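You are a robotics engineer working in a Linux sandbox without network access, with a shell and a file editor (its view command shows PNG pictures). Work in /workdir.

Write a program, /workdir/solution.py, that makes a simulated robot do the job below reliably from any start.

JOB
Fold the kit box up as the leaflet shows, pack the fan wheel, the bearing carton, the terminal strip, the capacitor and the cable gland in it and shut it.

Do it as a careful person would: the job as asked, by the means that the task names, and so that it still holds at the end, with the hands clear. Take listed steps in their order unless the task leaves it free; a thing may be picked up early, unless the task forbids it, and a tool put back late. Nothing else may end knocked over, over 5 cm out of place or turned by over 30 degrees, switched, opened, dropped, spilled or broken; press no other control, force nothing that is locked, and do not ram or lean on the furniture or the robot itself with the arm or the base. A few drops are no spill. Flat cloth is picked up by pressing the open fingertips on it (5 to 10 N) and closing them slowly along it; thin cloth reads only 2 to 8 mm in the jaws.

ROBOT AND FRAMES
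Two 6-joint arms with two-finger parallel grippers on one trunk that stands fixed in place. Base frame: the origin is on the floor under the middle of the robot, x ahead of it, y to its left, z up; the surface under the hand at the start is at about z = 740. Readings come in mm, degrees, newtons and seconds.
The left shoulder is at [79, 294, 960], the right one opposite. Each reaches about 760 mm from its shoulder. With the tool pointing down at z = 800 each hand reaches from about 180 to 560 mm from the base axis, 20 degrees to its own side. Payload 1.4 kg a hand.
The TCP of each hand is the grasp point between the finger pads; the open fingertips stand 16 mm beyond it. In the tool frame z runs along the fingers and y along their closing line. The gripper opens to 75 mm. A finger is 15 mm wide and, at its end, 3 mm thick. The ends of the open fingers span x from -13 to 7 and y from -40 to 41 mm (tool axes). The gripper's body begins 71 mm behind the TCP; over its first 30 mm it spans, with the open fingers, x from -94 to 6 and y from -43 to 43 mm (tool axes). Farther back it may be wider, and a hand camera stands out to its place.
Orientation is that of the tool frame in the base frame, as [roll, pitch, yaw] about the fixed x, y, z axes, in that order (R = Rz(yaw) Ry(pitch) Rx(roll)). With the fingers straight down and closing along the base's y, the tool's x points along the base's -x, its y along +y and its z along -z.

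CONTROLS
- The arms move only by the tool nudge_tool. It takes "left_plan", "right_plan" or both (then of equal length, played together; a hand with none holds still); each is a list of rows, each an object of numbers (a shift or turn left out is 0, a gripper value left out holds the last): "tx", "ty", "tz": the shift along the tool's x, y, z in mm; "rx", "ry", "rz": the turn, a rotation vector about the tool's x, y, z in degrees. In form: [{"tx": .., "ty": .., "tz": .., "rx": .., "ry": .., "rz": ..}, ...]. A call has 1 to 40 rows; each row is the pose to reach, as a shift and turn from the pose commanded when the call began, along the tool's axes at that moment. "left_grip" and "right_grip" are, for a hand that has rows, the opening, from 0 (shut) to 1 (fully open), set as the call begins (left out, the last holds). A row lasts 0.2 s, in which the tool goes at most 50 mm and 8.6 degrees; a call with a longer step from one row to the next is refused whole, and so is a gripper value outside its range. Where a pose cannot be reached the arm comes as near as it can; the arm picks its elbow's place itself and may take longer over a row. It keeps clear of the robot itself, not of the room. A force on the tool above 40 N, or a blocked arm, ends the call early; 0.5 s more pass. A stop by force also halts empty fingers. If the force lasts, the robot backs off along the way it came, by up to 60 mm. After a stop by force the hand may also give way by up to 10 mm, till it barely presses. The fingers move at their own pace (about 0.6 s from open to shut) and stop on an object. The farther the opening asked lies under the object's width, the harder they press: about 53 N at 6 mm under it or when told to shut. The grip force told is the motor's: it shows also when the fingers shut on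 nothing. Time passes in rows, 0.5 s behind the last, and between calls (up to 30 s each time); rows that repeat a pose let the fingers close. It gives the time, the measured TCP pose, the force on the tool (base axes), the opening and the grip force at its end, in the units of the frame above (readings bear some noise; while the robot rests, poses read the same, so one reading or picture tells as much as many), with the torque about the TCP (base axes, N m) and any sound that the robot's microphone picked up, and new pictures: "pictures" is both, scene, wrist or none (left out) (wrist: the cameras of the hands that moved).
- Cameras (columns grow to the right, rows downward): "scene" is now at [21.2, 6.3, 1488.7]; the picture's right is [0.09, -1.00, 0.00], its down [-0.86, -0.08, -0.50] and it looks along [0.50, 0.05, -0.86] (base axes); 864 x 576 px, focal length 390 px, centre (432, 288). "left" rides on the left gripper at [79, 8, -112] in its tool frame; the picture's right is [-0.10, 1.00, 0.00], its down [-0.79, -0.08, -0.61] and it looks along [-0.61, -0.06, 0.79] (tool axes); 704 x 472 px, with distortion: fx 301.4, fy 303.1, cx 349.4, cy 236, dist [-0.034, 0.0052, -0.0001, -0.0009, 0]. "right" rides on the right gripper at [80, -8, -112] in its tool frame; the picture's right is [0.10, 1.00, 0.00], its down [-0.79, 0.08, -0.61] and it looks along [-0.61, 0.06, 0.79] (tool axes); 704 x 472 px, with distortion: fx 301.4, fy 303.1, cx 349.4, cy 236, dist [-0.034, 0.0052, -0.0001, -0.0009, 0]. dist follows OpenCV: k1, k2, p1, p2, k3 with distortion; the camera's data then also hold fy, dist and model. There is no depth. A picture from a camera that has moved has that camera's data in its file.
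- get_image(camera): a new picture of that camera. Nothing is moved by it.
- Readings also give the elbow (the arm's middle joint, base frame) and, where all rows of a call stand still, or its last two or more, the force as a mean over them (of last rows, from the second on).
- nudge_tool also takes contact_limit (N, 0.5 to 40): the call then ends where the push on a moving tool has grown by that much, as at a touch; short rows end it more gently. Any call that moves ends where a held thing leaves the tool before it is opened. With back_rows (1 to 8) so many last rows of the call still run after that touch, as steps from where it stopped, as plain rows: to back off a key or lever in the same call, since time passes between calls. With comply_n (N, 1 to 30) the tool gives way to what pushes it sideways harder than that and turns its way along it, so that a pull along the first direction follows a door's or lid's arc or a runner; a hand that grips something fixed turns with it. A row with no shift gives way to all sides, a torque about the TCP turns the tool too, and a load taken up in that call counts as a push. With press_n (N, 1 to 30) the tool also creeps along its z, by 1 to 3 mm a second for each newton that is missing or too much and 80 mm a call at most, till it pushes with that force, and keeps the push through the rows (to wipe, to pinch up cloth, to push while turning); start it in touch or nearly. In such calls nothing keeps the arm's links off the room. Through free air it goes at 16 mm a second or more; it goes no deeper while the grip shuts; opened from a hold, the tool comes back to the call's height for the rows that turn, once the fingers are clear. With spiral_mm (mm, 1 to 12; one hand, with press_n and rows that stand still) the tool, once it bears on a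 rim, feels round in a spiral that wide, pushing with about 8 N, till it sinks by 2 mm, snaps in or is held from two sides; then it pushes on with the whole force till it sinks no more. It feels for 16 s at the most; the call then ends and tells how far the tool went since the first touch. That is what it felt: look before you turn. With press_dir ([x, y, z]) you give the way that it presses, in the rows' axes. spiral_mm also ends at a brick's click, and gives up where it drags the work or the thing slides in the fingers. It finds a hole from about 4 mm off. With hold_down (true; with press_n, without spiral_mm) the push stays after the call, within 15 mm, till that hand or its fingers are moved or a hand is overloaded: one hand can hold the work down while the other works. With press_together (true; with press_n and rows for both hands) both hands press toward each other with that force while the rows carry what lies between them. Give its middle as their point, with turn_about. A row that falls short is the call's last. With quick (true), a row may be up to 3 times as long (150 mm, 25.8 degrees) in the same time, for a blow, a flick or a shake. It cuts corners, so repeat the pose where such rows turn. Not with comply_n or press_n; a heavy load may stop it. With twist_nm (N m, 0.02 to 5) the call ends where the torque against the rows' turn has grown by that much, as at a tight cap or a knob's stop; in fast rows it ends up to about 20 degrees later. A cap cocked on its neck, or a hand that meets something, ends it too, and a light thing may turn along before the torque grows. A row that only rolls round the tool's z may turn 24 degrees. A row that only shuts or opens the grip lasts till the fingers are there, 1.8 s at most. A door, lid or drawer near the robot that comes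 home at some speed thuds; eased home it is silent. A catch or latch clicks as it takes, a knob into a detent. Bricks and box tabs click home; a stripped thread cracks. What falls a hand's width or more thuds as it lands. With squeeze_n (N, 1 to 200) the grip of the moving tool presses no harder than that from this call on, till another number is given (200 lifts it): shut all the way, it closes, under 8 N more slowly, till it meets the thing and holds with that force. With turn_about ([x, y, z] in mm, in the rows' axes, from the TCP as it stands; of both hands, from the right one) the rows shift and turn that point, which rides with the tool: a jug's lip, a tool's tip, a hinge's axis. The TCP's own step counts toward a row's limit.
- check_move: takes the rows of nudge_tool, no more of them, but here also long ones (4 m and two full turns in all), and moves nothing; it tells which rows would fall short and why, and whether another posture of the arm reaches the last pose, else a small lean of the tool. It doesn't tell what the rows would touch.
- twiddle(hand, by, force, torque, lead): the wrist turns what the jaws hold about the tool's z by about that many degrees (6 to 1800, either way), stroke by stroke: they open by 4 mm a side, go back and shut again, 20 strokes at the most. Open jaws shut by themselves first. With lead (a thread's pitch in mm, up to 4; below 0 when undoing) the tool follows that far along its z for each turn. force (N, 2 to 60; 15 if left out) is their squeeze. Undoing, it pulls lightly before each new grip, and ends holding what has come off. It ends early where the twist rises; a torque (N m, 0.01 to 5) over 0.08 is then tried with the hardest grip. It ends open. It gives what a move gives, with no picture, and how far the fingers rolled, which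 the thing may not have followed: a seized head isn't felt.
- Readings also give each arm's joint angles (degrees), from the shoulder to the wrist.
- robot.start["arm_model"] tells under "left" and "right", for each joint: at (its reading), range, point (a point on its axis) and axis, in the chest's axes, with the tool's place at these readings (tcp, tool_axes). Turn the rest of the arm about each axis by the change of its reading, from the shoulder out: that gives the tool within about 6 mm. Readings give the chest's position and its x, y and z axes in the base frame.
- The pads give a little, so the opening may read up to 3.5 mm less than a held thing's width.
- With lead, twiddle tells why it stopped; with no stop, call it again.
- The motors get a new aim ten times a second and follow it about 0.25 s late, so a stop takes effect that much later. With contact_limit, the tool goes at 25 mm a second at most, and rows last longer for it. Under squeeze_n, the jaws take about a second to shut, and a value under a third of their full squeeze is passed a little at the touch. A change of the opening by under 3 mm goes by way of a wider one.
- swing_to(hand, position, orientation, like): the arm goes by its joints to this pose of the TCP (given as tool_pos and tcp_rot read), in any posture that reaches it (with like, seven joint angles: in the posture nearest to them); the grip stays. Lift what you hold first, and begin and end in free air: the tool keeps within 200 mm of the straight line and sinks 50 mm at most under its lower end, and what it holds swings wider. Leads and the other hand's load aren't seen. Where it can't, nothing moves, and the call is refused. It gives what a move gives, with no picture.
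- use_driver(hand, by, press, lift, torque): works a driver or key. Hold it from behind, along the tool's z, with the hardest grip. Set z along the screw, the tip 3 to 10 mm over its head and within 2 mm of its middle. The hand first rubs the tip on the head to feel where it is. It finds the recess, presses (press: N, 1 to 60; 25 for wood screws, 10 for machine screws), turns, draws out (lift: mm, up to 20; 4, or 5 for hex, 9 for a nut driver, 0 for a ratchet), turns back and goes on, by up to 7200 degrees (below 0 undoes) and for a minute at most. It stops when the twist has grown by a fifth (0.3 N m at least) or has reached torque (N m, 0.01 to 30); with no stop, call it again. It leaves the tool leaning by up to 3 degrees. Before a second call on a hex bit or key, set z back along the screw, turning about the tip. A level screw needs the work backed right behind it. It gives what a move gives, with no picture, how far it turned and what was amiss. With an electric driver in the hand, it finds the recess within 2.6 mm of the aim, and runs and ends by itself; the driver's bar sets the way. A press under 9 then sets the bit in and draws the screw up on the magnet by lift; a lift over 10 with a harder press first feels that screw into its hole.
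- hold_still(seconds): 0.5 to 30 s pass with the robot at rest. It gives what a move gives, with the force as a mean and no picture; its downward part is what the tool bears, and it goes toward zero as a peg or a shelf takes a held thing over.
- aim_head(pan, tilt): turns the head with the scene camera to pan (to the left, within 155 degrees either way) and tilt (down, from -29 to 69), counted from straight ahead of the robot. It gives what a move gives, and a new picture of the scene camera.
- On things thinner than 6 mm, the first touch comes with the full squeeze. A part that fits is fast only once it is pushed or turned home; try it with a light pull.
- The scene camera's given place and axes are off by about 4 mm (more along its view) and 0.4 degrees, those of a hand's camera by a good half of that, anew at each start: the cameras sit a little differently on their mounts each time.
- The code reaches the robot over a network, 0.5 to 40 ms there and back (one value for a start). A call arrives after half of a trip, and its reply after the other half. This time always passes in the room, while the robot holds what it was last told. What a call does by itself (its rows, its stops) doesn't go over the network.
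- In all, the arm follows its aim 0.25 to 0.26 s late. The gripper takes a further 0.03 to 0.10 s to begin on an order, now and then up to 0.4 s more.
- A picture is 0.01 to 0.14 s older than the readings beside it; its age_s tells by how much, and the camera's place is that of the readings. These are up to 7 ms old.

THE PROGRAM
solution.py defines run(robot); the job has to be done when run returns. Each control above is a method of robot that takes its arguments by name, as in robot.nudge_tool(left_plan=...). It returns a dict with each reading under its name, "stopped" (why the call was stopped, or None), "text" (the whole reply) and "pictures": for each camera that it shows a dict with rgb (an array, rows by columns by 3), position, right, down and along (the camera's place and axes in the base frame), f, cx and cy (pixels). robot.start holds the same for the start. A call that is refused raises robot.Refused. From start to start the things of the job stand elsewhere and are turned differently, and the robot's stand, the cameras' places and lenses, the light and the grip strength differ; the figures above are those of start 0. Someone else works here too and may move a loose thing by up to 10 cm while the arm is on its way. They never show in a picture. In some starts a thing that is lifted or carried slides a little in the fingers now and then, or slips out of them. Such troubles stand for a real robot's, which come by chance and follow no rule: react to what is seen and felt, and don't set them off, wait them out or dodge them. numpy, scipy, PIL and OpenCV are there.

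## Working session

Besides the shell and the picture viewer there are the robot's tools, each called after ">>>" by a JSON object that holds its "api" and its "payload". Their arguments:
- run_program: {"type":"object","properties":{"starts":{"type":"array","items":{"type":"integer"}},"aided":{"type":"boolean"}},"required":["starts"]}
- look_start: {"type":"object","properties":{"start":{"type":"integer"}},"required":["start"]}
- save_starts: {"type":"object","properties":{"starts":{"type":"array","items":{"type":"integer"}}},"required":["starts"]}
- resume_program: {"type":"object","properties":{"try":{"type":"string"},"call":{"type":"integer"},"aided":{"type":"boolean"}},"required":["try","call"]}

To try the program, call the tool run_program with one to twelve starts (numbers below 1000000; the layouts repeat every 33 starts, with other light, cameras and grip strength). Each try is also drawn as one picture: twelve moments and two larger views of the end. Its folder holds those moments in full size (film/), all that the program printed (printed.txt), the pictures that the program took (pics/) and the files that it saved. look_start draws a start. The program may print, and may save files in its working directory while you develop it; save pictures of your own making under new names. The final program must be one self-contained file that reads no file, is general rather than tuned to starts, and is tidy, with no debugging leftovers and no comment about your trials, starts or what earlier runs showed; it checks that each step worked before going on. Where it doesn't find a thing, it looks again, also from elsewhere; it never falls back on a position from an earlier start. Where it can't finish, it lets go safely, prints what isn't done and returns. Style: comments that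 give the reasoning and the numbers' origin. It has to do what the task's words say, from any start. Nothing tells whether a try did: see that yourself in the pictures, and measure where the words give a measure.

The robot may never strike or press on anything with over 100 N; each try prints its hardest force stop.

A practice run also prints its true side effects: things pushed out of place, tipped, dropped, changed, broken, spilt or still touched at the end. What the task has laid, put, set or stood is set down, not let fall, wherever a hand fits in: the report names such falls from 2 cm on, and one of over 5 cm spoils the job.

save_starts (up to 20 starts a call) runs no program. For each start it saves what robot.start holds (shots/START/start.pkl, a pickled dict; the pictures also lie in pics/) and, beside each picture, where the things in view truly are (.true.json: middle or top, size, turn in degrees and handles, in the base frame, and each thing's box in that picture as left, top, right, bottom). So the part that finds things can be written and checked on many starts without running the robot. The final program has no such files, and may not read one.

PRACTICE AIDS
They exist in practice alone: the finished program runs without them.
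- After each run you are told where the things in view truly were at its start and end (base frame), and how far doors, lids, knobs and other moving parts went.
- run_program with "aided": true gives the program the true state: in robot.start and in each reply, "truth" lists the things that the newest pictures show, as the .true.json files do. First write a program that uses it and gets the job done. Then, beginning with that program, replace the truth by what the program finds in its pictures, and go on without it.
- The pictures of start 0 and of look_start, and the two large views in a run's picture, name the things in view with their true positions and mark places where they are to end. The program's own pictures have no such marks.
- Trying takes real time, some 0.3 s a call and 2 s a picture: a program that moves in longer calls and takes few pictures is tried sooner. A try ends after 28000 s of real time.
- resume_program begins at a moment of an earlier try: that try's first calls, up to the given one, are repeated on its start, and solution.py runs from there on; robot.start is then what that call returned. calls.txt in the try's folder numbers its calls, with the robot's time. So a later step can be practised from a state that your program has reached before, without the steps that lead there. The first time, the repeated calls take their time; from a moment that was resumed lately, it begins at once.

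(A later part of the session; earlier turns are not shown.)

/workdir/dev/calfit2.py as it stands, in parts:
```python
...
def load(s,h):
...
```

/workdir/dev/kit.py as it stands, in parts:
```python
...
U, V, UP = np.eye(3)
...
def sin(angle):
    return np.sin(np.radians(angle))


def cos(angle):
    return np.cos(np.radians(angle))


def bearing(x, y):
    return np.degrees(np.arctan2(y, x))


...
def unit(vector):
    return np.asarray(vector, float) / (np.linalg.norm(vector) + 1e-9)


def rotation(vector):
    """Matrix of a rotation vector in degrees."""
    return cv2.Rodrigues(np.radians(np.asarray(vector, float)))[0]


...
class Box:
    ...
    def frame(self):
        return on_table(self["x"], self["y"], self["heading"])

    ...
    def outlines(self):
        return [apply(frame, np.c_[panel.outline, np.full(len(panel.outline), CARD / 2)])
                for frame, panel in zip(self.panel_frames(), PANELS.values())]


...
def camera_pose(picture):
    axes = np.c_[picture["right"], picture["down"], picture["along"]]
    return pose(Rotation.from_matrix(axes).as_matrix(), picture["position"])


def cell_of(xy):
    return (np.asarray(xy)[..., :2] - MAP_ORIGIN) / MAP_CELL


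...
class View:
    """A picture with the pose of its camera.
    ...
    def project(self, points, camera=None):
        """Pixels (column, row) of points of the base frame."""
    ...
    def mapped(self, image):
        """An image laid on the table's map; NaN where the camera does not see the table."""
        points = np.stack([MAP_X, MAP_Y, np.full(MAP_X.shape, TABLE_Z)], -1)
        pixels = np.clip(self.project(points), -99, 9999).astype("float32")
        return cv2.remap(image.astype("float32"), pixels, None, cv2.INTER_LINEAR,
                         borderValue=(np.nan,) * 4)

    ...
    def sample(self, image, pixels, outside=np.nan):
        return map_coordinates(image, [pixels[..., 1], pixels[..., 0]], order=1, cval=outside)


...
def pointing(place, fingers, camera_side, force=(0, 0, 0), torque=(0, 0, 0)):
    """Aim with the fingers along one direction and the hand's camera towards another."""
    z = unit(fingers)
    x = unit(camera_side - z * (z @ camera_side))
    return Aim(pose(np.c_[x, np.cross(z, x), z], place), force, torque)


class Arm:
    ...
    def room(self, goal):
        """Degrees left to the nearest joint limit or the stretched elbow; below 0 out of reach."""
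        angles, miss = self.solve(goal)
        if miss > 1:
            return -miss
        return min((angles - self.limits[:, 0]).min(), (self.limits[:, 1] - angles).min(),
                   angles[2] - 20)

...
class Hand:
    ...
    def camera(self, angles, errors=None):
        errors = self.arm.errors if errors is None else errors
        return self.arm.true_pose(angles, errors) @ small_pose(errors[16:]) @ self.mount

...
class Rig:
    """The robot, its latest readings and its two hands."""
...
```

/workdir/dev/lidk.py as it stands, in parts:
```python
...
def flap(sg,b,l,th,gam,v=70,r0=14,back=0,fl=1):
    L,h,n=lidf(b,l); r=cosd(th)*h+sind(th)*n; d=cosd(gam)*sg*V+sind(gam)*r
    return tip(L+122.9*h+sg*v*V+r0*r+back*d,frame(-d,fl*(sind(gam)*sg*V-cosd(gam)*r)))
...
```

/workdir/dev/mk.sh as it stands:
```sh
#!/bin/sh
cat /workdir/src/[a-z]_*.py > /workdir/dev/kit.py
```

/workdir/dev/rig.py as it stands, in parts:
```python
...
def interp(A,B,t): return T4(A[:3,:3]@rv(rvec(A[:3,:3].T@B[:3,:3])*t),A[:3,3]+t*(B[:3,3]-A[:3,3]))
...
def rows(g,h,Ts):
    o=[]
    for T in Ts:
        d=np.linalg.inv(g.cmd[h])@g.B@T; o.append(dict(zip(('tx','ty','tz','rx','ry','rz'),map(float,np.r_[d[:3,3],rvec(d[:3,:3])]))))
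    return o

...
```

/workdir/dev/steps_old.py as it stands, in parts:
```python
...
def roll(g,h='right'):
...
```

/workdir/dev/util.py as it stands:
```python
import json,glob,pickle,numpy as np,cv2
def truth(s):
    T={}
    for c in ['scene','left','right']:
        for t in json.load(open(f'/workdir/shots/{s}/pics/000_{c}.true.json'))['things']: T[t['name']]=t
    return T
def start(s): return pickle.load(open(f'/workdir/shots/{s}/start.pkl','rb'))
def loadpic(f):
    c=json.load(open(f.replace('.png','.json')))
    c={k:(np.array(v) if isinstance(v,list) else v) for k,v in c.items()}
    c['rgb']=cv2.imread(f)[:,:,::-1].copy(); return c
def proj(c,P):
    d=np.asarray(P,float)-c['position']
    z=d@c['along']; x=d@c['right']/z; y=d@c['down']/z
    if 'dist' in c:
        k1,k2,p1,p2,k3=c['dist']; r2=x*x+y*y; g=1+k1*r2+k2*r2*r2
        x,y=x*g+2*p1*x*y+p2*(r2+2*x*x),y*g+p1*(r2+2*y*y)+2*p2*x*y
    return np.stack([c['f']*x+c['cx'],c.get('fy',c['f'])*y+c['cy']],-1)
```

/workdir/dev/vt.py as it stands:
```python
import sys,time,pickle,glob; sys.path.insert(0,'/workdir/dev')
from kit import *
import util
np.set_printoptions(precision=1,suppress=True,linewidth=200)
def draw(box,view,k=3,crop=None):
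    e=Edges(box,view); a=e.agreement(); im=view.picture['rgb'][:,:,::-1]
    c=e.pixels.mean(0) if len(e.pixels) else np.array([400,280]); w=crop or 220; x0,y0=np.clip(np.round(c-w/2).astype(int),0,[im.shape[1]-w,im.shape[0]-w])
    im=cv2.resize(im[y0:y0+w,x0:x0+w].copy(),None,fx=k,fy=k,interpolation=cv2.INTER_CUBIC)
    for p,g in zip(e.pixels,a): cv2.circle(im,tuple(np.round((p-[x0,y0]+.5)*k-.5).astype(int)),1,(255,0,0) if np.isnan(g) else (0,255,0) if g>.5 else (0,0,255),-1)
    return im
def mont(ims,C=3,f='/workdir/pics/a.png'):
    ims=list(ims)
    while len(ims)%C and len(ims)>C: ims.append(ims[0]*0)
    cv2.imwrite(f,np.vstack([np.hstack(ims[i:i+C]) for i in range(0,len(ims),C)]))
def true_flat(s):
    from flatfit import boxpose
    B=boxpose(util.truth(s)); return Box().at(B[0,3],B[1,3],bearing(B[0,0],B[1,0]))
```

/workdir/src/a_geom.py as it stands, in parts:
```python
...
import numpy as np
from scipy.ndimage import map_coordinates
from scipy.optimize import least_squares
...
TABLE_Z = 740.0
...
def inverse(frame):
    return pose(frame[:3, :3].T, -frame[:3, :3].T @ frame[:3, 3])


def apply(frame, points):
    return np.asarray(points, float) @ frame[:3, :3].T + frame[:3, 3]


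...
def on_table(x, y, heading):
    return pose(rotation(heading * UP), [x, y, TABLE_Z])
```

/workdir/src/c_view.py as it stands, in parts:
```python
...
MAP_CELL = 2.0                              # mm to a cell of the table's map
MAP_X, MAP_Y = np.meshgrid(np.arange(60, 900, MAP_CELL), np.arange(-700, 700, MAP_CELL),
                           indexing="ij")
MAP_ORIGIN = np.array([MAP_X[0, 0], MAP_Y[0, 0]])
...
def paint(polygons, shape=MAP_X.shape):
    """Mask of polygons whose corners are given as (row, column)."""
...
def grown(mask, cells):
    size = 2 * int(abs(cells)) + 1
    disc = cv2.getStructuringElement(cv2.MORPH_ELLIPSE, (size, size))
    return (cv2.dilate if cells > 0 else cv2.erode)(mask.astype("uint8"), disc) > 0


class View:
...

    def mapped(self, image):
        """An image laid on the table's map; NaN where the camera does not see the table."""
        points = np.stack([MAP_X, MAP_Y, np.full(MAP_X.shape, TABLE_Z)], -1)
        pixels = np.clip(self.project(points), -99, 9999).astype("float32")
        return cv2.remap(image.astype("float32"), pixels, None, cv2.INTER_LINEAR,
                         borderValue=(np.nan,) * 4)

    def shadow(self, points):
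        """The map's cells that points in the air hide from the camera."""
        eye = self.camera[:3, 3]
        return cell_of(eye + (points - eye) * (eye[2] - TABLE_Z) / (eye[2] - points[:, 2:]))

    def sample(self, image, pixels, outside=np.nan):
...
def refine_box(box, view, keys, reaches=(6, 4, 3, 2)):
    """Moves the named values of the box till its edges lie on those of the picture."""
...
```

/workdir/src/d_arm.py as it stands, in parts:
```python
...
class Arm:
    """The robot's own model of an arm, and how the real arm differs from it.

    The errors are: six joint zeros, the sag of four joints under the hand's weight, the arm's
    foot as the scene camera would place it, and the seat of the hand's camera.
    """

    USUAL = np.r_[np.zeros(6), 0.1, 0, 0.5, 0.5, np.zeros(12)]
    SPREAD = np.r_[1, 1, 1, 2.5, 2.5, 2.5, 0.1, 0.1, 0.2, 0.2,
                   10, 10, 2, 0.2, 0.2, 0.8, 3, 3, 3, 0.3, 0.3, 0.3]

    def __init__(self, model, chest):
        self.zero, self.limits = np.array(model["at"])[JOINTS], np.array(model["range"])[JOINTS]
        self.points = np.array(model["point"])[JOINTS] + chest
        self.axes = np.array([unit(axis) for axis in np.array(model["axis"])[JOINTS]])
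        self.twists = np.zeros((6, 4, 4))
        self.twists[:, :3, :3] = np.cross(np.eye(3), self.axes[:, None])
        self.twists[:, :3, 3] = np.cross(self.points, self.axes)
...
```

```bash
cd /workdir; python - <<'E'
s=open('src/d_arm.py').read()
s=s.replace("USUAL = np.r_[np.zeros(6), 0.1, 0, 0.5, 0.5, np.zeros(12)]","USUAL = np.r_[np.zeros(6), 0.1, 0, 0.45, 0.45, 0, 0, 0, 0, -0.3, np.zeros(7)]").replace("10, 10, 2, 0.2, 0.2, 0.8,","20, 20, 10, 0.3, 0.3, 0.8,")
open('src/d_arm.py','w').write(s)
E
sh dev/mk.sh; cd dev; cat > t.py <<'E'
exec(open('/workdir/dev/vt.py').read())
N=['fan wheel','bearing carton','terminal strip','capacitor','cable gland']; rows=[]
for n in N:
    r=[]
    for s in range(33):
        pic=util.start(s)['pictures']['scene']; T=util.truth(s)
        if n not in T: continue
        v=View(pic,camera_pose(pic)); c=np.round(v.project(np.array(T[n]['centre'],float))).astype(int); w=pic['rgb'][max(c[1]-22,0):c[1]+22,max(c[0]-22,0):c[0]+22,::-1]
        if w.shape[:2]==(44,44): r.append(cv2.resize(w,(88,88),interpolation=cv2.INTER_CUBIC))
        if len(r)==16: break
    rows.append(np.hstack(r))
st,b1,b0,scene,out=pickle.load(open(f'/workdir/runs/072_start24/cal.pkl','rb')); res=pickle.load(open('calres24.pkl','rb'))[3]; T=util.truth(24); r=[]
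for n in N:
    c=[]
    for o,x in zip(out,res):
        v=View.__new__(View); v.picture=o[3]; v.camera=x['c']; p=v.project(np.array(T[n]['centre'],float)); d=np.linalg.norm(x['c'][:3,3]-T[n]['centre'])
        if 50<p[0]<650 and 50<p[1]<190: c.append((d,p,o[3]['rgb']))
    for d,p,im in sorted(c,key=lambda a:a[0])[:2]: p=p.astype(int); r.append(cv2.resize(im[p[1]-50:p[1]+50,p[0]-50:p[0]+50,::-1],(140,140)))
    print(n,{k:v for k,v in T[n].items() if k!='name'})
r=np.hstack(r); rows.append(np.pad(r,((0,0),(0,1408-r.shape[1]),(0,0))))
cv2.imwrite('/workdir/pics/a.png',np.vstack(rows))
E
python t.py
```

```text
fan wheel {'centre': [413.0, -278.0, 749.0], 'size': [50.0, 50.0, 18.0], 'yaw': 116.0, 'tilt': 0, 'foot_top_z': [740.0, 758.0], 'box': [473, 203, 513, 239]}
bearing carton {'centre': [393.0, 166.0, 748.0], 'size': [40.0, 40.0, 17.0], 'yaw': -161.0, 'tilt': 0, 'foot_top_z': [740.0, 757.0]}
terminal strip {'centre': [513.0, 188.0, 751.0], 'size': [46.0, 30.0, 22.0], 'yaw': -127.0, 'tilt': 0, 'foot_top_z': [740.0, 762.0]}
capacitor {'centre': [420.0, 260.0, 749.0], 'size': [51.0, 28.0, 18.0], 'yaw': -102.0, 'tilt': 0, 'foot_top_z': [740.0, 758.0]}
cable gland {'centre': [552.0, -279.0, 751.0], 'size': [27.0, 27.0, 23.0], 'yaw': 13.0, 'tilt': 0, 'foot_top_z': [740.0, 763.0]}
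```

View /workdir/pics/a.png

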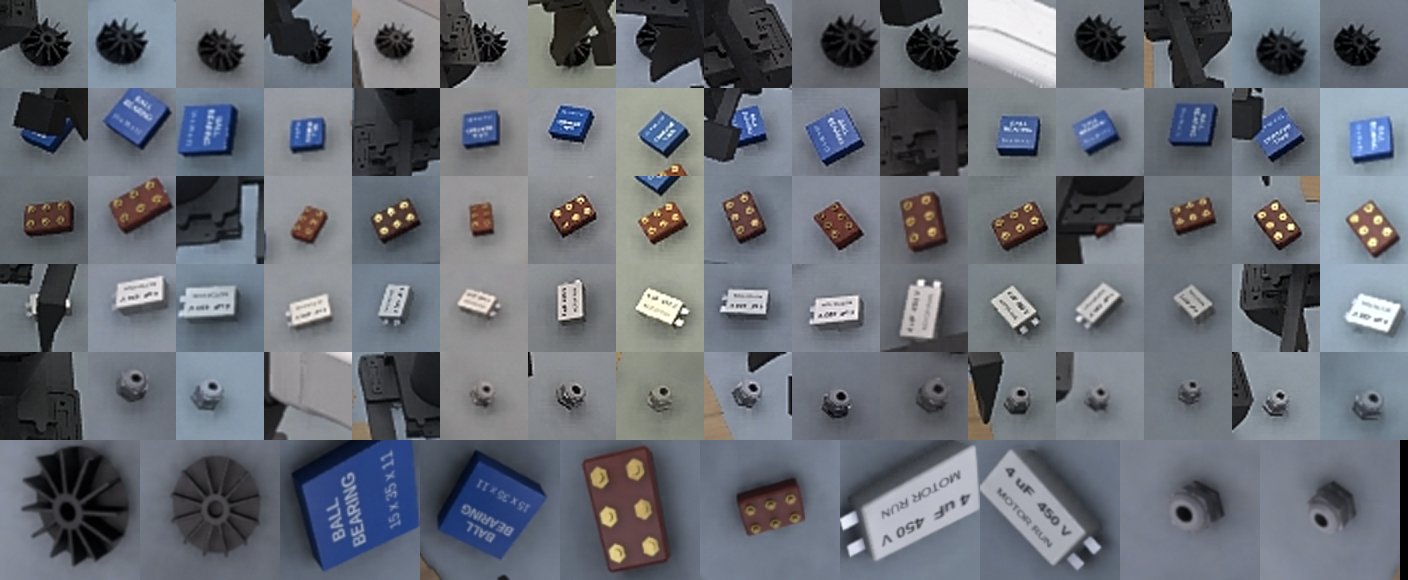

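```bash
cd /workdir/dev; cat > t.py <<'E'
exec(open('/workdir/dev/vt.py').read())
class R: pass
r=R(); r.start=util.start(3); rig=Rig(r)
N=['fan wheel','bearing carton','terminal strip','capacitor','cable gland']; o=[]
for s in range(33):
    T=util.truth(s)
    for n in N:
        if n not in T: o.append('%d:%s?'%(s,n[:4])); continue
        p=np.r_[T[n]['centre'][:2],746.]; h=rig.left if p[1]>0 else rig.right
        d=np.linalg.norm(p[:2]-[60,300*h.side])
        if d<430: continue
        yaws=T[n]['yaw']+np.arange(0,360,90 if n in N[1:4] else 30)
        for lean in range(0,61,5):
            ok=[y for y in yaws if cos(y-bearing(60-p[0],300*h.side-p[1]))>0.2 and all(h.arm.room(pointing(p+dz*UP,-UP*cos(lean)-sin(lean)*np.array([cos(y),sin(y),0]),np.array([cos(y),sin(y),0])).frame)>2 for dz in (0,40))]
            if ok: break
        if lean>15: o.append('%d:%s d%d l%d'%(s,n[:4],d,lean))
print(o)
h=rig.left
for y in (0,150,300,450): print(y,[max([x for x in range(300,700,10) if h.arm.room(pointing([x,y,740+z],-UP,-U).frame)>2]) for z in (5,70,150,220)])
ims=[]
for s in range(33):
    pic=util.start(s)['pictures']['scene']; v=View(pic,camera_pose(pic)); m=np.nan_to_num(v.mapped(pic['rgb'][:,:,::-1])).astype('uint8')
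    cv2.circle(m,tuple(cell_of([360,0])[::-1].astype(int)),145,(0,0,255),2); cv2.line(m,(0,int(cell_of([650,0])[0])),(700,int(cell_of([650,0])[0])),(0,255,0),2)
    m=cv2.resize(m[::-1,::-1],(233,140),interpolation=cv2.INTER_AREA); cv2.putText(m,str(s),(2,135),0,.5,(0,255,255),1); ims.append(m)
mont(ims,6)
E
python t.py
```

```text
['1:fan ?', '3:cabl d600 l30', '12:fan  d608 l30', '13:capa d546 l20', '16:bear d636 l45', '16:capa d561 l20', '17:capa d560 l20', '23:fan  d647 l40', '26:cabl d590 l25', '29:fan  d551 l20', '29:capa d575 l25']
0 [450, 440, 400, 300]
150 [520, 510, 480, 400]
300 [540, 530, 500, 430]
450 [520, 510, 480, 400]
```

View /workdir/pics/a.png

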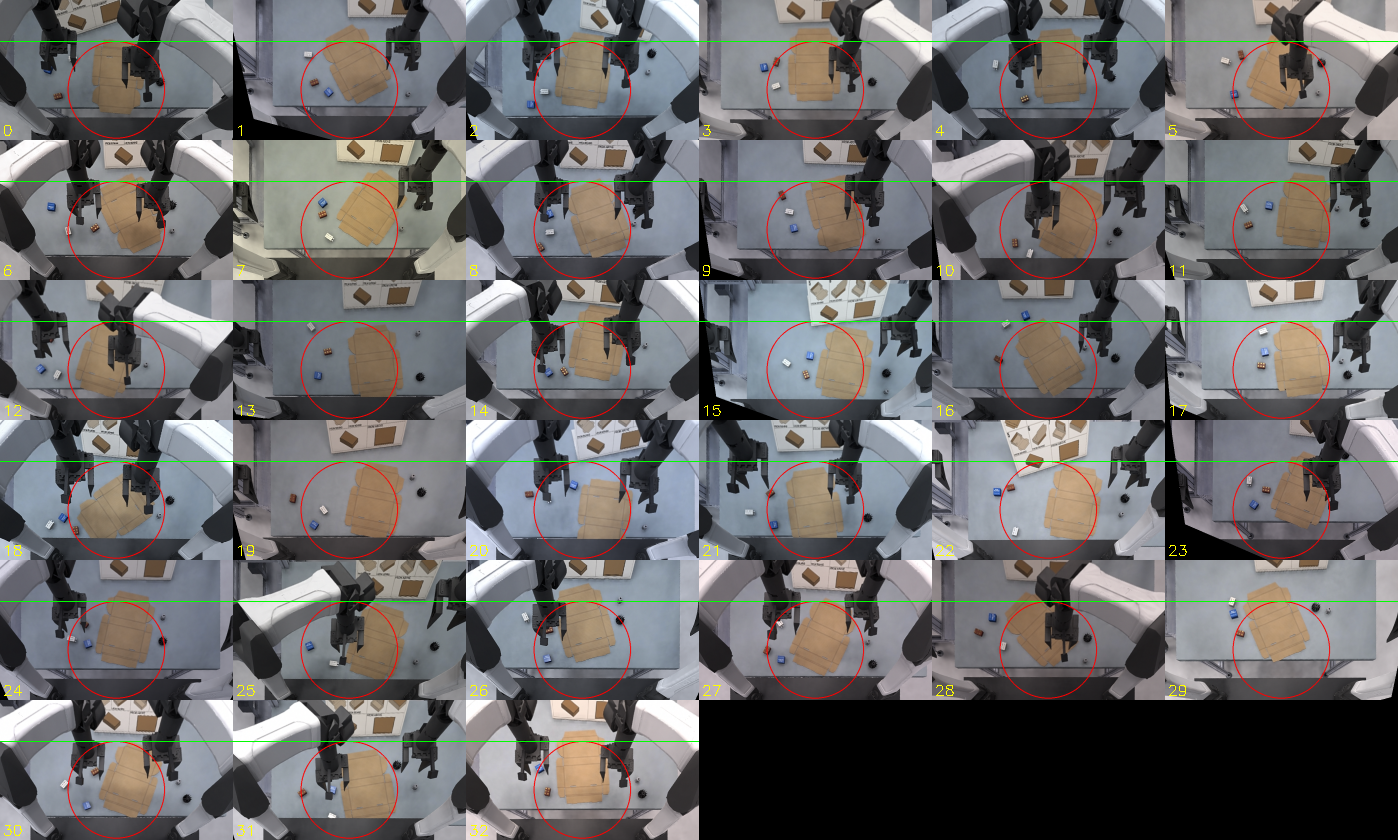

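```bash
cd /workdir; python - <<'E'
s=open('src/c_view.py').read()
s=s.replace('''    def mapped(self, image):
        """An image laid on the table's map; NaN where the camera does not see the table."""
        points = np.stack([MAP_X, MAP_Y, np.full(MAP_X.shape, TABLE_Z)], -1)
''','''    def mapped(self, image, height=0):
        """An image laid on the table's map, or on a plane above it; NaN outside the picture."""
        points = np.stack([MAP_X, MAP_Y, np.full(MAP_X.shape, TABLE_Z + height)], -1)
''').replace('''    def shadow(self, points):
        """The map's cells that points in the air hide from the camera."""
        eye = self.camera[:3, 3]
        return cell_of(eye + (points - eye) * (eye[2] - TABLE_Z) / (eye[2] - points[:, 2:]))
''','''    def shadow(self, points, height=0):
        """The map's cells that points in the air hide from the camera."""
        eye = self.camera[:3, 3]
        return cell_of(eye + (points - eye) * (eye[2] - TABLE_Z - height) / (eye[2] - points[:, 2:]))
''')
open('src/c_view.py','w').write(s)
E
cat > src/f_parts.py <<'E'
# ---------------------------------------------------------------------------------- table and parts

def blurred(image, mm):
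    return cv2.GaussianBlur(image.astype("float32"), (0, 0), mm / MAP_CELL)


def distance_to(mask):
    """For each cell of the map, mm to the nearest cell of the mask."""
    return MAP_CELL * cv2.distanceTransform((~mask).astype("uint8"), cv2.DIST_L2, 5)


def free_table(view, box):
    """Mask of the table's top up to its edges and to the leaflet's foot.

    That is the even area round the blank, with the holes that things on it make filled in.
    """
    colour = view.mapped(view.colour)
    smooth = blurred(np.nan_to_num(colour, nan=-2), 2.5)
    slope = np.sqrt(sum(np.gradient(smooth, axis=axis) ** 2 for axis in (0, 1)).mean(2))
    even = grown((slope < 0.012) & (abs(smooth.mean(2)) < 0.45)
                 & (abs(smooth[..., 0] - smooth[..., 2]) < 0.14), -4)
    blank = paint([cell_of(outline) for outline in box.outlines()]) > 0
    count, labels = cv2.connectedComponents(even.astype("uint8"))
    beside = np.bincount(labels[grown(blank, 16) & even], minlength=count)
    top = grown(np.isin(labels, np.nonzero(beside > 0.12 * beside.sum())[0]), 6) | grown(blank, 2)
    # Bays narrower than a part's width and its margins are parts that lie near an edge.
    top = distance_to(distance_to(top) > 55) > 55
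    return binary_fill_holes(top)


class Part:
    """A thing to pack: its size, the hand on whose side it lies, and where it was seen last."""

    def __init__(self, name, size, is_round, berth):
        self.name, self.size, self.round = name, np.array(size, float), is_round
        self.berth = berth                  # u, v and turn in the box
        self.place, self.yaw = None, 0.0

    @property
    def radius(self):
        return self.size[0] / 2 if self.round else np.hypot(*self.size[:2]) / 2

    def corners(self, place, yaw, heights):
        angles = np.arange(0, 360, 30) if self.round else np.arange(45, 360, 90)
        flat = np.c_[cos(angles), sin(angles)] * self.size[:2] * (0.5 if self.round else 0.5 ** 0.5)
        return apply(on_table(*place[:2], yaw), [[*p, z] for p in flat for z in heights])

    def cells(self, colour):
        """Which cells of a map have this part's colour.  The bounds lie midway to the next thing's."""
        red, green, blue = np.moveaxis(colour, 2, 0)
        light = colour.mean(2)
        if self.name == "bearing carton":
            return blue - red > 0.45
        if self.name == "terminal strip":
            return red - green > 0.42
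        if self.name == "fan wheel":
            return (light < -0.42) & (abs(red - blue) < 0.4)
        around = cv2.medianBlur(np.clip(light * 100 + 150, 0, 255).astype("uint8"), 45) / 100 - 1.5
        if self.name == "capacitor":
            return (light - around > 0.13) & (red - blue < 0.3) & (light > -0.1)
        # The gland is as grey as the table and shows only by its shading.
        return (abs(light - blurred(light, 6)) > 0.075) & (abs(red - blue) < 0.3)

    def find(self, view, region):
        """Looks for the part within a mask of the map and notes where it is; False if not seen."""
        # Only the capacitor's top stands out.  Of the others the whole outline does, and seen
        # from any side the middle of that is the middle of the part.
        heights = np.array([0.9 if self.name == "capacitor" else 0, 1]) * self.size[2]
        colour = np.nan_to_num(view.mapped(view.colour, heights.mean()), nan=-3)
        mask = binary_fill_holes(grown(grown(self.cells(colour), 3), -3))
        count, labels, boxes, middles = cv2.connectedComponentsWithStats(
            grown(grown(mask, -2), 2).astype("uint8"))
        best = (0.55, None, None)
        for i in range(1, count):
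            middle = middles[i, ::-1]
            row, column = np.round(middle).astype(int)
            if not (region[row, column] and 0.3 < boxes[i, 4] * MAP_CELL ** 2 / self.size[:2].prod() < 2.5):
                continue
            place = MAP_ORIGIN + MAP_CELL * middle
            cells = np.argwhere(labels == i) - [row - 30, column - 30]
            if cells.min() < 0 or cells.max() > 60:
                continue
            blob = np.zeros((61, 61), "float32")
            blob[tuple(cells.T)] = 1
            blob = cv2.resize(blob, None, fx=4, fy=4) > 0.5
            yaws, fits = np.arange(0, 1 if self.round else 180, 2.0), []
            for yaw in yaws:
                outline = view.shadow(self.corners(place, yaw, heights), heights.mean())
                shape = paint([4 * (outline - [row - 30, column - 30]) + 1.5], blob.shape) > 0
                fits.append((shape & blob).sum() / (shape | blob).sum())
            fit = max(fits) * self.plausible(colour, labels == i)
            if fit > best[0]:
                best = fit, place, yaws[np.argmax(fits)]
        if best[1] is not None:
            _, self.place, self.yaw = best
        return best[1] is not None

    def plausible(self, colour, blob):
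        """From 0 to 1: a part has table or card all round it, and the gland is no other part."""
        light, warm = colour.mean(2), colour[..., 0] - colour[..., 2]
        ring = grown(blob, 7) & ~grown(blob, 4)
        share = ((light[ring] > -0.75) & (warm[ring] > -0.3)).mean()
        if self.name == "cable gland":
            return share * (-0.5 < np.median(light[blob]) < 0.12 and abs(np.median(warm[blob])) < 0.25)
        return share


def kit_parts():
    """In the order of packing.  The berths leave room for the fingers, the wings and the flap."""
    return [Part("fan wheel", (50, 50, 18), True, (0, -64, 0)),
            Part("bearing carton", (40, 40, 17), False, (0, 0, 0)),
            Part("terminal strip", (46, 30, 20), False, (0, 0, 0)),
            Part("capacitor", (46, 28, 18), False, (0, 0, 0)),
            Part("cable gland", (25, 25, 20), True, (0, 0, 0))]

E
sed -i 's/^from scipy.ndimage import map_coordinates/from scipy.ndimage import binary_fill_holes, map_coordinates/' src/a_geom.py; sh dev/mk.sh; cd dev; cat > tp.py <<'E'
exec(open('/workdir/dev/vt.py').read())
ims=[]; E={}; t=time.time()
for s in range(33):
    pic=util.start(s)['pictures']['scene']; v=View(pic,camera_pose(pic)); T=util.truth(s); tb=true_flat(s); box=refine_box(tb,v,['x','y','heading'],(8,6,4,3,2)); top=free_table(v,box)
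    m=np.nan_to_num(v.mapped(pic['rgb'][:,:,::-1])).astype('uint8'); m[top&~grown(top,-2)]=(0,0,255)
    for p in kit_parts():
        ok=p.find(v,(abs(MAP_Y)<560)&(MAP_X>170)&(MAP_X<740)&grown(top,40))
        if ok: cv2.circle(m,tuple(cell_of(p.place)[::-1].astype(int)),16,(0,255,0),2)
        if p.name in T:
            d=p.place-apply(box.frame@inverse(tb.frame),T[p.name]['centre'])[:2] if ok else [np.nan]*2
            E.setdefault(p.name,[]).append('-' if not ok else '%.0f'%np.hypot(*d)+('' if p.round else '/%.0f'%((p.yaw-T[p.name]['yaw']+45)%90-45 if 'car' in p.name else (p.yaw-T[p.name]['yaw']+90)%180-90))+('[%d]'%s if np.hypot(*d)>9 else ''))
    m=cv2.resize(m[::-1,::-1],(233,140),interpolation=cv2.INTER_AREA); cv2.putText(m,str(s),(2,135),0,.5,(0,255,255),1); ims.append(m)
mont(ims,6); print(time.time()-t)
for k,v in E.items(): print(k,*v)
E
python tp.py
```

```text
53.42142128944397
fan wheel - 5 5 - 4 - - - - 9 - 775[12] 4 - 10[15] 8 5 3 4 - 8 5 - 5 4 3 8 4 5 13[30] - 4
bearing carton - 1/-3 2/-2 1/7 - 3/3 8/2 2/-5 - - - 2/9 - 1/3 3/0 5/8 1/-4 - 2/-2 3/-2 - 5/0 7/2 2/-3 - 1/0 - 2/7 2/10 3/4 - - 3/-2
terminal strip - 5/12 - - - - - - - 3/-2 - - - - - - - - - 2/-34 - - 3/12 6/21 - - - - - - - - -
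capacitor - 3/-3 2/4 2/-2 5/1 7/1 3/2 2/1 1/0 2/-1 14/1[10] 2/0 2/3 4/-1 307/44[14] 6/0 3/-1 5/1 3/1 3/0 - 8/-1 5/0 3/0 1/0 2/-2 6/2 390/-48[27] 5/-1 2/0 4/-4 8/9 -
cable gland - 4 5 - - - 3 4 - 5 7 - 6 1 908[14] 853[15] - 6 3 3 4 - 4 - 7 - 3 10[27] 3 3 - 3 4
```

View /workdir/pics/a.png

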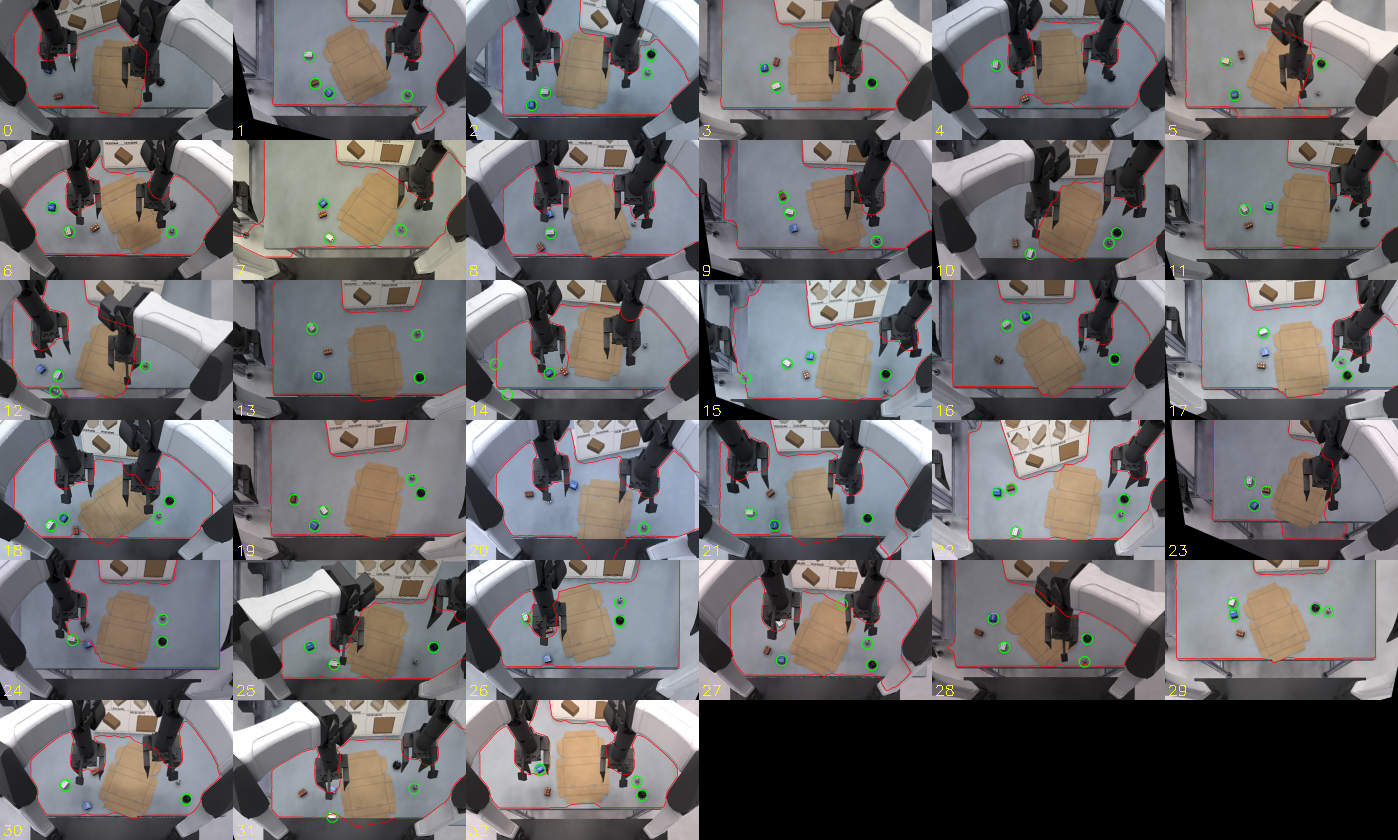

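```bash
cd /workdir/dev; cat > t.py <<'E'
exec(open('/workdir/dev/vt.py').read())
np.set_printoptions(precision=2)
A={}
def add(v,T,tag,D=np.eye(4),box=None):
    for p in kit_parts():
        if p.name not in T: continue
        t=T[p.name]; q=apply(D@on_table(*t['centre'][:2],t['yaw']),[[a*p.size[0],b*p.size[1],p.size[2]] for a in np.linspace(-.33,.33,7) for b in np.linspace(-.33,.33,7)]); px=v.project(q)
        if tag=='h' and not((px>[5,5]).all() and (px<[700,195]).all()): continue
        c=np.array([v.sample(v.colour[...,i],px) for i in range(3)]).T
        if np.isfinite(c).all() and (p.name[0]=='f' or np.median(c)>-1.1): A.setdefault((p.name,tag),[]).append(np.median(np.c_[c.mean(1),c[:,0]-c[:,2],c[:,0]-c[:,1]],0))
    px=v.project(apply(box.frame,[[u,w,3] for u in range(-100,200,20) for w in range(-90,90,20)])); c=np.array([v.sample(v.colour[...,i],px) for i in range(3)]).T; c=c[c[:,0]-c[:,2]>.25]
    if len(c)>20: A.setdefault(('card',tag),[]).append(np.median(np.c_[c.mean(1),c[:,0]-c[:,2],c[:,0]-c[:,1]],0))
for s in range(33):
    pic=util.start(s)['pictures']['scene']; v=View(pic,camera_pose(pic)); tb=true_flat(s); box=refine_box(tb,v,['x','y','heading'],(8,6,4,3,2)); add(v,util.truth(s),'s',box.frame@inverse(tb.frame),box)
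for s in (2,24,13,29,8):
    out=pickle.load(open(f'/workdir/runs/072_start{s}/cal.pkl','rb'))[4]; res=pickle.load(open(f'calres{s}.pkl','rb'))[3]
    for o,x in list(zip(out,res))[::2]:
        if x['ag']>.8: add(View(o[3],x['c']),util.truth(s),'h',box=true_flat(s))
for k in sorted(A): print(k,len(A[k]),*np.percentile(A[k],[3,15,50,85,97],axis=0).T)
E
python t.py
```

```text
('bearing carton', 'h') 16 [-0.58 -0.49 -0.33 -0.09  0.06] [-0.85 -0.78 -0.7  -0.35 -0.22] [-0.37 -0.33 -0.27 -0.1  -0.04]
('bearing carton', 's') 32 [-0.99 -0.4  -0.25 -0.08  0.05] [-0.92 -0.71 -0.58 -0.36  0.08] [-0.43 -0.29 -0.22 -0.1   0.06]
('cable gland', 'h') 14 [-0.27 -0.12 -0.07 -0.01  0.04] [0.01 0.03 0.05 0.06 0.06] [0.02 0.03 0.04 0.05 0.05]
('cable gland', 's') 31 [-0.77 -0.25 -0.13 -0.01  0.04] [0.03 0.03 0.04 0.06 0.07] [0.02 0.03 0.04 0.05 0.05]
('capacitor', 'h') 19 [0.15 0.23 0.32 0.38 0.42] [0.11 0.12 0.13 0.14 0.15] [0.05 0.06 0.06 0.07 0.07]
('capacitor', 's') 32 [-0.81  0.26  0.33  0.39  0.42] [0.06 0.09 0.11 0.13 0.14] [0.04 0.04 0.06 0.07 0.07]
('card', 'h') 139 [-0.24 -0.19 -0.12 -0.08 -0.03] [0.48 0.49 0.52 0.53 0.54] [0.2  0.21 0.22 0.23 0.23]
('card', 's') 33 [-0.14 -0.11 -0.09 -0.06 -0.03] [0.49 0.5  0.51 0.53 0.54] [0.2  0.21 0.21 0.23 0.23]
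('fan wheel', 'h') 7 [-1.53 -1.48 -1.37 -0.99 -0.95] [-0.01 -0.    0.01  0.08  0.09] [0.03 0.03 0.04 0.06 0.07]
('fan wheel', 's') 32 [-1.52 -1.42 -1.27 -1.08 -0.14] [-0.01  0.    0.02  0.07  0.1 ] [0.01 0.02 0.04 0.05 0.08]
('terminal strip', 'h') 19 [-0.94 -0.75 -0.6  -0.49 -0.39] [0.55 0.63 0.71 0.75 0.92] [0.33 0.39 0.41 0.52 0.63]
('terminal strip', 's') 33 [-1.08 -0.67 -0.56 -0.4  -0.26] [0.08 0.54 0.65 0.72 0.74] [0.05 0.29 0.39 0.44 0.48]
```

```bash
cd /workdir; python - <<'E'
s=open('src/f_parts.py').read()
s=s.replace("blue - red > 0.45","blue - red > 0.27").replace("red - green > 0.42","red - green > 0.3").replace("(light < -0.42) & (abs(red - blue) < 0.4)","(light < -0.7) & (abs(red - blue) < 0.3)")
a=s.index("def free_table"); b=s.index("class Part")
s=s[:a]+'''class Table:
    """The table's top up to its edges and to the leaflet's foot, as the first pictures show it."""

    def __init__(self, view, box):
        smooth = blurred(np.nan_to_num(view.mapped(view.colour), nan=-2), 2.5)
        slope = np.sqrt(sum(np.gradient(smooth, axis=axis) ** 2 for axis in (0, 1)).mean(2))
        even = grown((slope < 0.012) & (abs(smooth.mean(2)) < 0.45)
                     & (abs(smooth[..., 0] - smooth[..., 2]) < 0.14), -4)
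        blank = paint([cell_of(outline) for outline in box.outlines()]) > 0
        count, labels = cv2.connectedComponents(even.astype("uint8"))
        # The floor may be of the table's colour, but it does not lie beside the blank's middle.
        beside = np.bincount(labels[grown(blank, 20) & even & (abs(MAP_X - 450) < 130)],
                             minlength=count)
        bare = grown(np.isin(labels, np.nonzero(beside > 0.1 * beside.sum())[0]), 6)
        self.top = binary_fill_holes(grown(grown(bare | grown(blank, 2), 8), -8))
        # With the bays filled that parts near an edge leave, for looking and for the far edge.
        self.wide = distance_to(distance_to(self.top) > 60) > 60
        beyond = ~self.wide & (MAP_X > 520)
        self.far = np.where(beyond, MAP_X, MAP_X.max()).min(0)

    def spare(self, points):
        """How much farther from the robot the points could lie before they meet the leaflet."""
        return (np.interp(points[:, 1], MAP_Y[0], self.far) - points[:, 0]).min()


'''+s[b:]
s=s.replace("""        share = ((light[ring] > -0.75) & (warm[ring] > -0.3)).mean()
""","""        share = ((light[ring] > -0.7) & (warm[ring] > -0.27)).mean()
""")
open('src/f_parts.py','w').write(s)
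E
sh dev/mk.sh; cd dev; sed -i 's/top=free_table(v,box)/tab=Table(v,box); top=tab.top/; s/(abs(MAP_Y)<560)&(MAP_X>170)&(MAP_X<740)&grown(top,40)/tab.wide/' tp.py; cat >> tp.py <<'E'
E={}
for s in (2,24,13,29,8):
    out=pickle.load(open(f'/workdir/runs/072_start{s}/cal.pkl','rb'))[4]; res=pickle.load(open(f'calres{s}.pkl','rb'))[3]; T=util.truth(s)
    for o,x in zip(out,res):
        if x['ag']<.85: continue
        v=View.__new__(View); v.picture=o[3]; v.camera=x['c']
        for p in kit_parts():
            c=np.array(T[p.name]['centre']); q=v.project(c); r=c-x['c'][:3,3]
            if not(70<q[0]<630 and 50<q[1]<165 and -unit(r)[2]>.7): continue
            ok=p.find(View(o[3],x['c']),np.hypot(MAP_X-c[0],MAP_Y-c[1])<130); d=rotation(-T[p.name]['yaw']*UP)@np.r_[p.place-c[:2],0] if ok else [np.nan]*2
            E.setdefault(p.name,[]).append('-' if not ok else '%.0f,%.0f'%tuple(d[:2])+('' if p.round else '/%.0f'%((p.yaw-T[p.name]['yaw']+45)%90-45 if 'car' in p.name else (p.yaw-T[p.name]['yaw']+90)%180-90)))
for k,v in E.items(): print(k,*v)
E
python tp.py
```

```text
39.579508781433105
fan wheel - 6 5 - - - - - - 8 - - 5 - 8 8 5 3 5 - 7 4 - 5 4 3 7 5 5 13[30] - 4
bearing carton - 1/-1 2/2 1/1 - 3/1 8/0 2/-1 - 1/0 - 1/1 3/0 1/-1 - 4/0 1/0 2/2 2/0 3/0 3/-2 5/0 7/0 1/-1 - - - 2/1 2/0 3/0 2/1 - -
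terminal strip 3/33 3/8 - 5/15 - 2/8 2/-13 4/2 4/5 2/-2 - 3/6 - 3/6 - 6/-3 2/-10 4/24 0/10 3/12 2/23 3/-7 3/8 5/13 - - - 5/-17 5/-13 2/-16 - - 5/16
capacitor - 3/-3 2/4 2/-2 5/1 7/1 3/2 2/1 1/0 2/-1 - 2/0 2/3 4/-1 - 6/0 3/-1 5/1 3/1 3/0 - 8/-1 5/0 3/0 - - 6/2 390/-48[27] 5/-1 2/0 4/-4 - -
cable gland - 4 5 - - - 3 4 - 5 7 - 6 1 - 853[15] - 6 3 3 4 - 4 - 7 - 3 10[27] 3 3 - 3 4
bearing carton 1,-1/-2 -1,2/8 1,0/2 2,-3/-1 1,-1/1 2,-0/1 7,-3/-3 - 3,-4/1 - 4,-1/-1 1,-2/1 -1,0/-7 -1,-2/1 2,-2/-3 0,-1/-1 -1,-2/1
capacitor -2,1/-2 -3,-0/0 -0,0/4 -0,1/-2 -2,1/-2 -2,0/4 -1,0/2 -2,-0/0 - -1,-2/0 -5,-2/0 0,-2/-4 -6,-5/0 -2,1/-2 -2,1/0 1,1/0 0,2/2 1,1/0 1,1/0 1,1/-2
terminal strip 1,-1/5 -0,-2/-1 1,-2/3 1,-1/9 1,-1/-5 1,-3/-3 -0,0/0 3,-1/-6 -1,3/2 -3,1/-8 -2,1/-14 -1,1/0 -1,2/10 -3,2/-6 -2,2/-4
fan wheel 2,3 - 1,3 1,3 1,1 1,-4 1,-4 1,-3
cable gland -5,-0 - - - 4,1 3,1 - -1,4 -2,7
```

```bash
cd /workdir/dev; cat > t.py <<'E'
exec(open('/workdir/dev/vt.py').read())
rows=[]
def crop(v,p,c):
    col=np.nan_to_num(v.mapped(v.colour,10),nan=-3); r,k=cell_of(c).astype(int); sl=np.s_[r-22:r+22,k-22:k+22]; m=binary_fill_holes(grown(grown(p.cells(col),3),-3))[sl]
    im=cv2.resize(np.clip(np.exp(col[sl][...,::-1])*150,0,255).astype('uint8'),(132,132),interpolation=cv2.INTER_CUBIC); m=cv2.resize(m.astype('uint8'),(132,132),interpolation=0)>0; im[m&~grown(m,-1)]=(0,255,0); return im
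for i in (2,4):
    p=kit_parts()[i]; r=[]
    for s in (0,3,6,17,20,27,29,13,24,28):
        pic=util.start(s)['pictures']['scene']; r.append(crop(View(pic,camera_pose(pic)),p,util.truth(s)[p.name]['centre']))
    rows.append(np.hstack(r)); r=[]
    for s in (2,24,13,29,8):
        out=pickle.load(open(f'/workdir/runs/072_start{s}/cal.pkl','rb'))[4]; res=pickle.load(open(f'calres{s}.pkl','rb'))[3]; T=util.truth(s)
        for o,x in zip(out,res):
            v=View.__new__(View); v.picture=o[3]; v.camera=x['c']; c=np.array(T[p.name]['centre']); q=v.project(c)
            if x['ag']>.85 and 70<q[0]<630 and 50<q[1]<165 and -unit(c-x['c'][:3,3])[2]>.66 and len(r)<10: r.append(crop(View(o[3],x['c']),p,c))
    rows.append(np.hstack(r+[r[0]*0]*(10-len(r))))
cv2.imwrite('/workdir/pics/a.png',np.vstack(rows))
E
python t.py
```

```text
(no output)
```

View /workdir/pics/a.png

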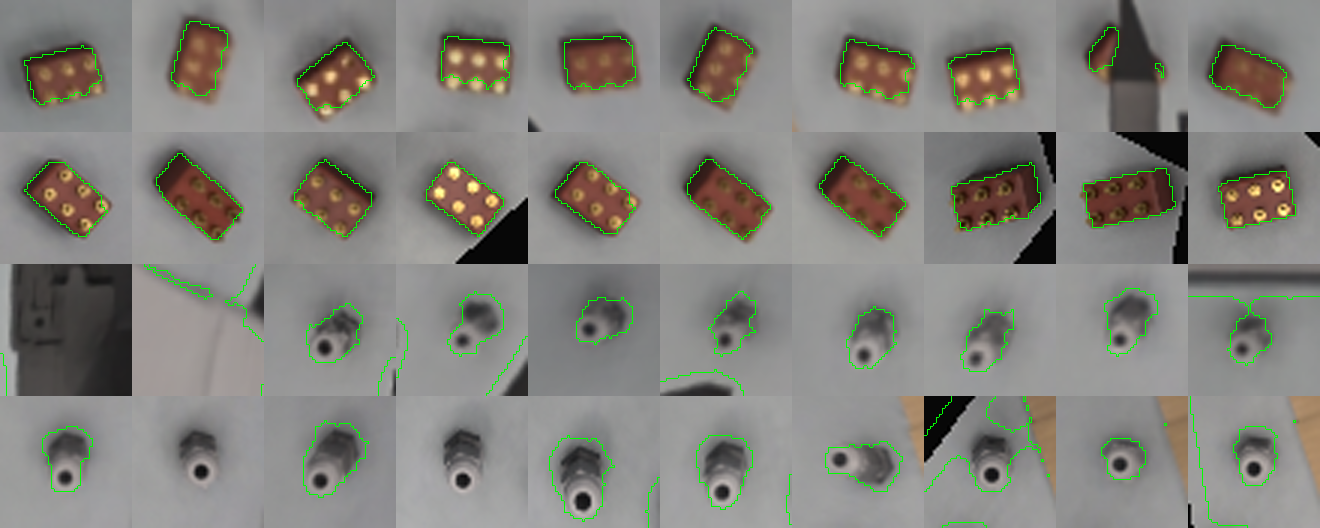

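```bash
cd /workdir; python - <<'E'
s=open('src/f_parts.py').read()
a=s.index("    def cells(self, colour):"); b=s.index("def kit_parts")
s=s[:a]+'''    def cells(self, colour):
        """Which cells of a map have this part's colour.  The bounds lie midway to the next thing's."""
        red, green, blue = np.moveaxis(colour, 2, 0)
        light = colour.mean(2)
        if self.name == "bearing carton":
            return blue - red > 0.25
        if self.name == "terminal strip":
            return red - green > 0.28
        if self.name == "fan wheel":
            return (light < -0.7) & (abs(red - blue) < 0.3)
        around = cv2.medianBlur(np.clip(light * 100 + 150, 0, 255).astype("uint8"), 45) / 100 - 1.5
        return (light - around > 0.15) & (red - blue < 0.3) & (light > -0.1)

    def find(self, view, region):
        """Looks for the part within a mask of the map and notes where it is; False if not seen."""
        search = self.holes if self.name == "cable gland" else self.blobs
        fit, place, yaw = max(search(view, region), key=lambda c: c[0], default=(0, None, 0))
        if fit > 0.55:
            self.place, self.yaw = place, yaw
        return fit > 0.55

    def blobs(self, view, region):
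        """Patches of the part's colour, with how well each has the part's outline."""
        # Only the capacitor's top stands out.  Of the others the whole outline does, and seen
        # from any side the middle of that is the middle of the part.
        heights = np.array([0.9 if self.name == "capacitor" else 0, 1]) * self.size[2]
        colour = np.nan_to_num(view.mapped(view.colour, heights.mean()), nan=-3)
        mask = grown(grown(grown(self.cells(colour), 4), -6), 2)
        count, labels, boxes, middles = cv2.connectedComponentsWithStats(mask.astype("uint8"))
        for i in range(1, count):
            row, column = np.round(middles[i, ::-1]).astype(int)
            window = np.s_[max(row - 32, 0):row + 33, max(column - 32, 0):column + 33]
            blob, area = labels[window] == i, boxes[i, 4] * MAP_CELL ** 2 / self.size[:2].prod()
            if not (region[row, column] and 0.35 < area < 2.5 and blob.shape == (65, 65)):
                continue
            place = MAP_ORIGIN + MAP_CELL * middles[i, ::-1]
            fine = cv2.resize(blob.astype("float32"), None, fx=4, fy=4) > 0.5
            yaws, fits = np.arange(0, 1 if self.round else 180, 2.0), []
            for yaw in yaws:
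                outline = view.shadow(self.corners(place, yaw, heights), heights.mean())
                shape = paint([4 * (outline - [row - 32, column - 32]) + 1.5], fine.shape) > 0
                fits.append((shape & fine).sum() / (shape | fine).sum())
            # A part has table or card all round it.
            ring = colour[window][grown(blob, 7) & ~grown(blob, 4)]
            clear = ((ring.mean(1) > -0.7) & (ring[:, 0] - ring[:, 2] > -0.27)).mean()
            yield max(fits) * clear, place, yaws[np.argmax(fits)]

    def holes(self, view, region):
        """The gland is as grey as the table, but its bore is a dark spot in a light grey ring."""
        colour = np.nan_to_num(view.mapped(view.colour, self.size[2]), nan=-3)
        light, warm = blurred(colour.mean(2), 1.5), colour[..., 0] - colour[..., 2]
        # The darkest of eight points round a cell: lines and corners have no light all round.
        rim = np.min([np.roll(light, (round(3.6 * cos(a)), round(3.6 * sin(a))), (0, 1))
                      for a in range(0, 360, 45)], 0)
        depth = (rim - light) * region * (abs(blurred(warm, 4)) < 0.2) * (rim > -0.75)
        for row, column in np.argwhere((depth > 0.08) & (depth == cv2.dilate(depth, np.ones((9, 9))))):
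            window = np.s_[max(row - 9, 0):row + 10, max(column - 9, 0):column + 10]
            # Nothing near it is as white as the capacitor or as black as the fan wheel.
            if (light[window] > 0.22).mean() < 0.15 and (light[window] < -1).mean() < 0.2:
                weight = np.maximum(depth[window] - depth[row, column] / 2, 0)
                place = np.array([np.average(m[window], weights=weight) for m in (MAP_X, MAP_Y)])
                yield 0.47 + depth[row, column], place, 0.0


'''+s[b:]
s=s.replace("(46, 30, 20)","(45, 29, 14)").replace("(25, 25, 20)","(27, 27, 23)").replace("(46, 28, 18)","(47, 28, 18)").replace("(50, 50, 18), True","(50, 50, 16), True")
open('src/f_parts.py','w').write(s)
E
sh dev/mk.sh; cd dev; python tp.py
```

```text
29.77440333366394
fan wheel - 4 4 - - - - - - 7 - - 4 - 7 8 4 3 3 - 7 3 - 5 3 3 6 4 5 12[30] - 3
bearing carton - 1/1 2/-2 1/1 - 3/1 8/0 2/-1 - 1/0 - 1/1 3/-4 1/1 - 4/0 1/0 2/2 2/2 3/0 4/-2 5/0 6/0 2/1 - - 7/-1 2/-1 2/0 3/-2 2/-1 - -
terminal strip 1/-5 2/4 - 3/9 - 3/6 2/1 2/-2 4/-1 0/0 - 2/6 - 2/2 - 3/-3 1/-4 2/14 2/2 3/2 4/-7 3/-9 4/4 3/3 - - - 3/-9 2/-5 1/-10 4/-11 - 3/8
capacitor - 4/-3 2/0 2/2 5/1 7/1 3/0 2/1 1/0 1/-1 - 2/0 2/1 4/1 - 6/-2 3/3 4/3 3/-1 3/2 - 7/-1 5/-2 4/-2 - - 6/0 - 5/1 3/0 4/0 - -
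cable gland 188[0] 1 2 - 571[4] 545[5] 1 3 3 1 6 1 1 1 3 3 3 1 2 1 1 568[21] 2 731[23] 2 1 2 6 1 2 9[30] 0 2
bearing carton 1,-1/-2 -0,1/4 1,0/0 2,-3/1 1,-1/1 2,-0/-1 6,-3/-9 - 3,-4/1 - 4,-1/-1 1,-2/1 -1,-0/-3 -1,-2/-1 1,-2/-1 0,-2/-1 -0,-2/1
capacitor -2,1/-2 -3,-0/-2 -0,0/0 -1,1/0 -1,1/-2 -2,0/2 -0,0/2 -2,0/2 - 0,-2/0 -5,-2/0 1,-2/0 -6,-5/0 -2,1/0 -1,1/0 1,1/0 0,2/2 1,0/2 0,1/0 1,1/-2
terminal strip -1,-2/-1 -0,-1/3 0,-2/1 -1,-3/1 -2,-0/1 -2,-3/3 -0,1/0 -0,0/-2 0,1/0 -0,0/-2 0,-1/-2 -2,1/0 1,3/2 -0,1/0 1,1/2
fan wheel 1,3 - 1,3 1,4 0,1 1,-2 1,-3 1,-2
cable gland -1,-0 -3,0 -1,-0 14,4 6,6 -1,1 -1,1 -1,2 -1,2
```

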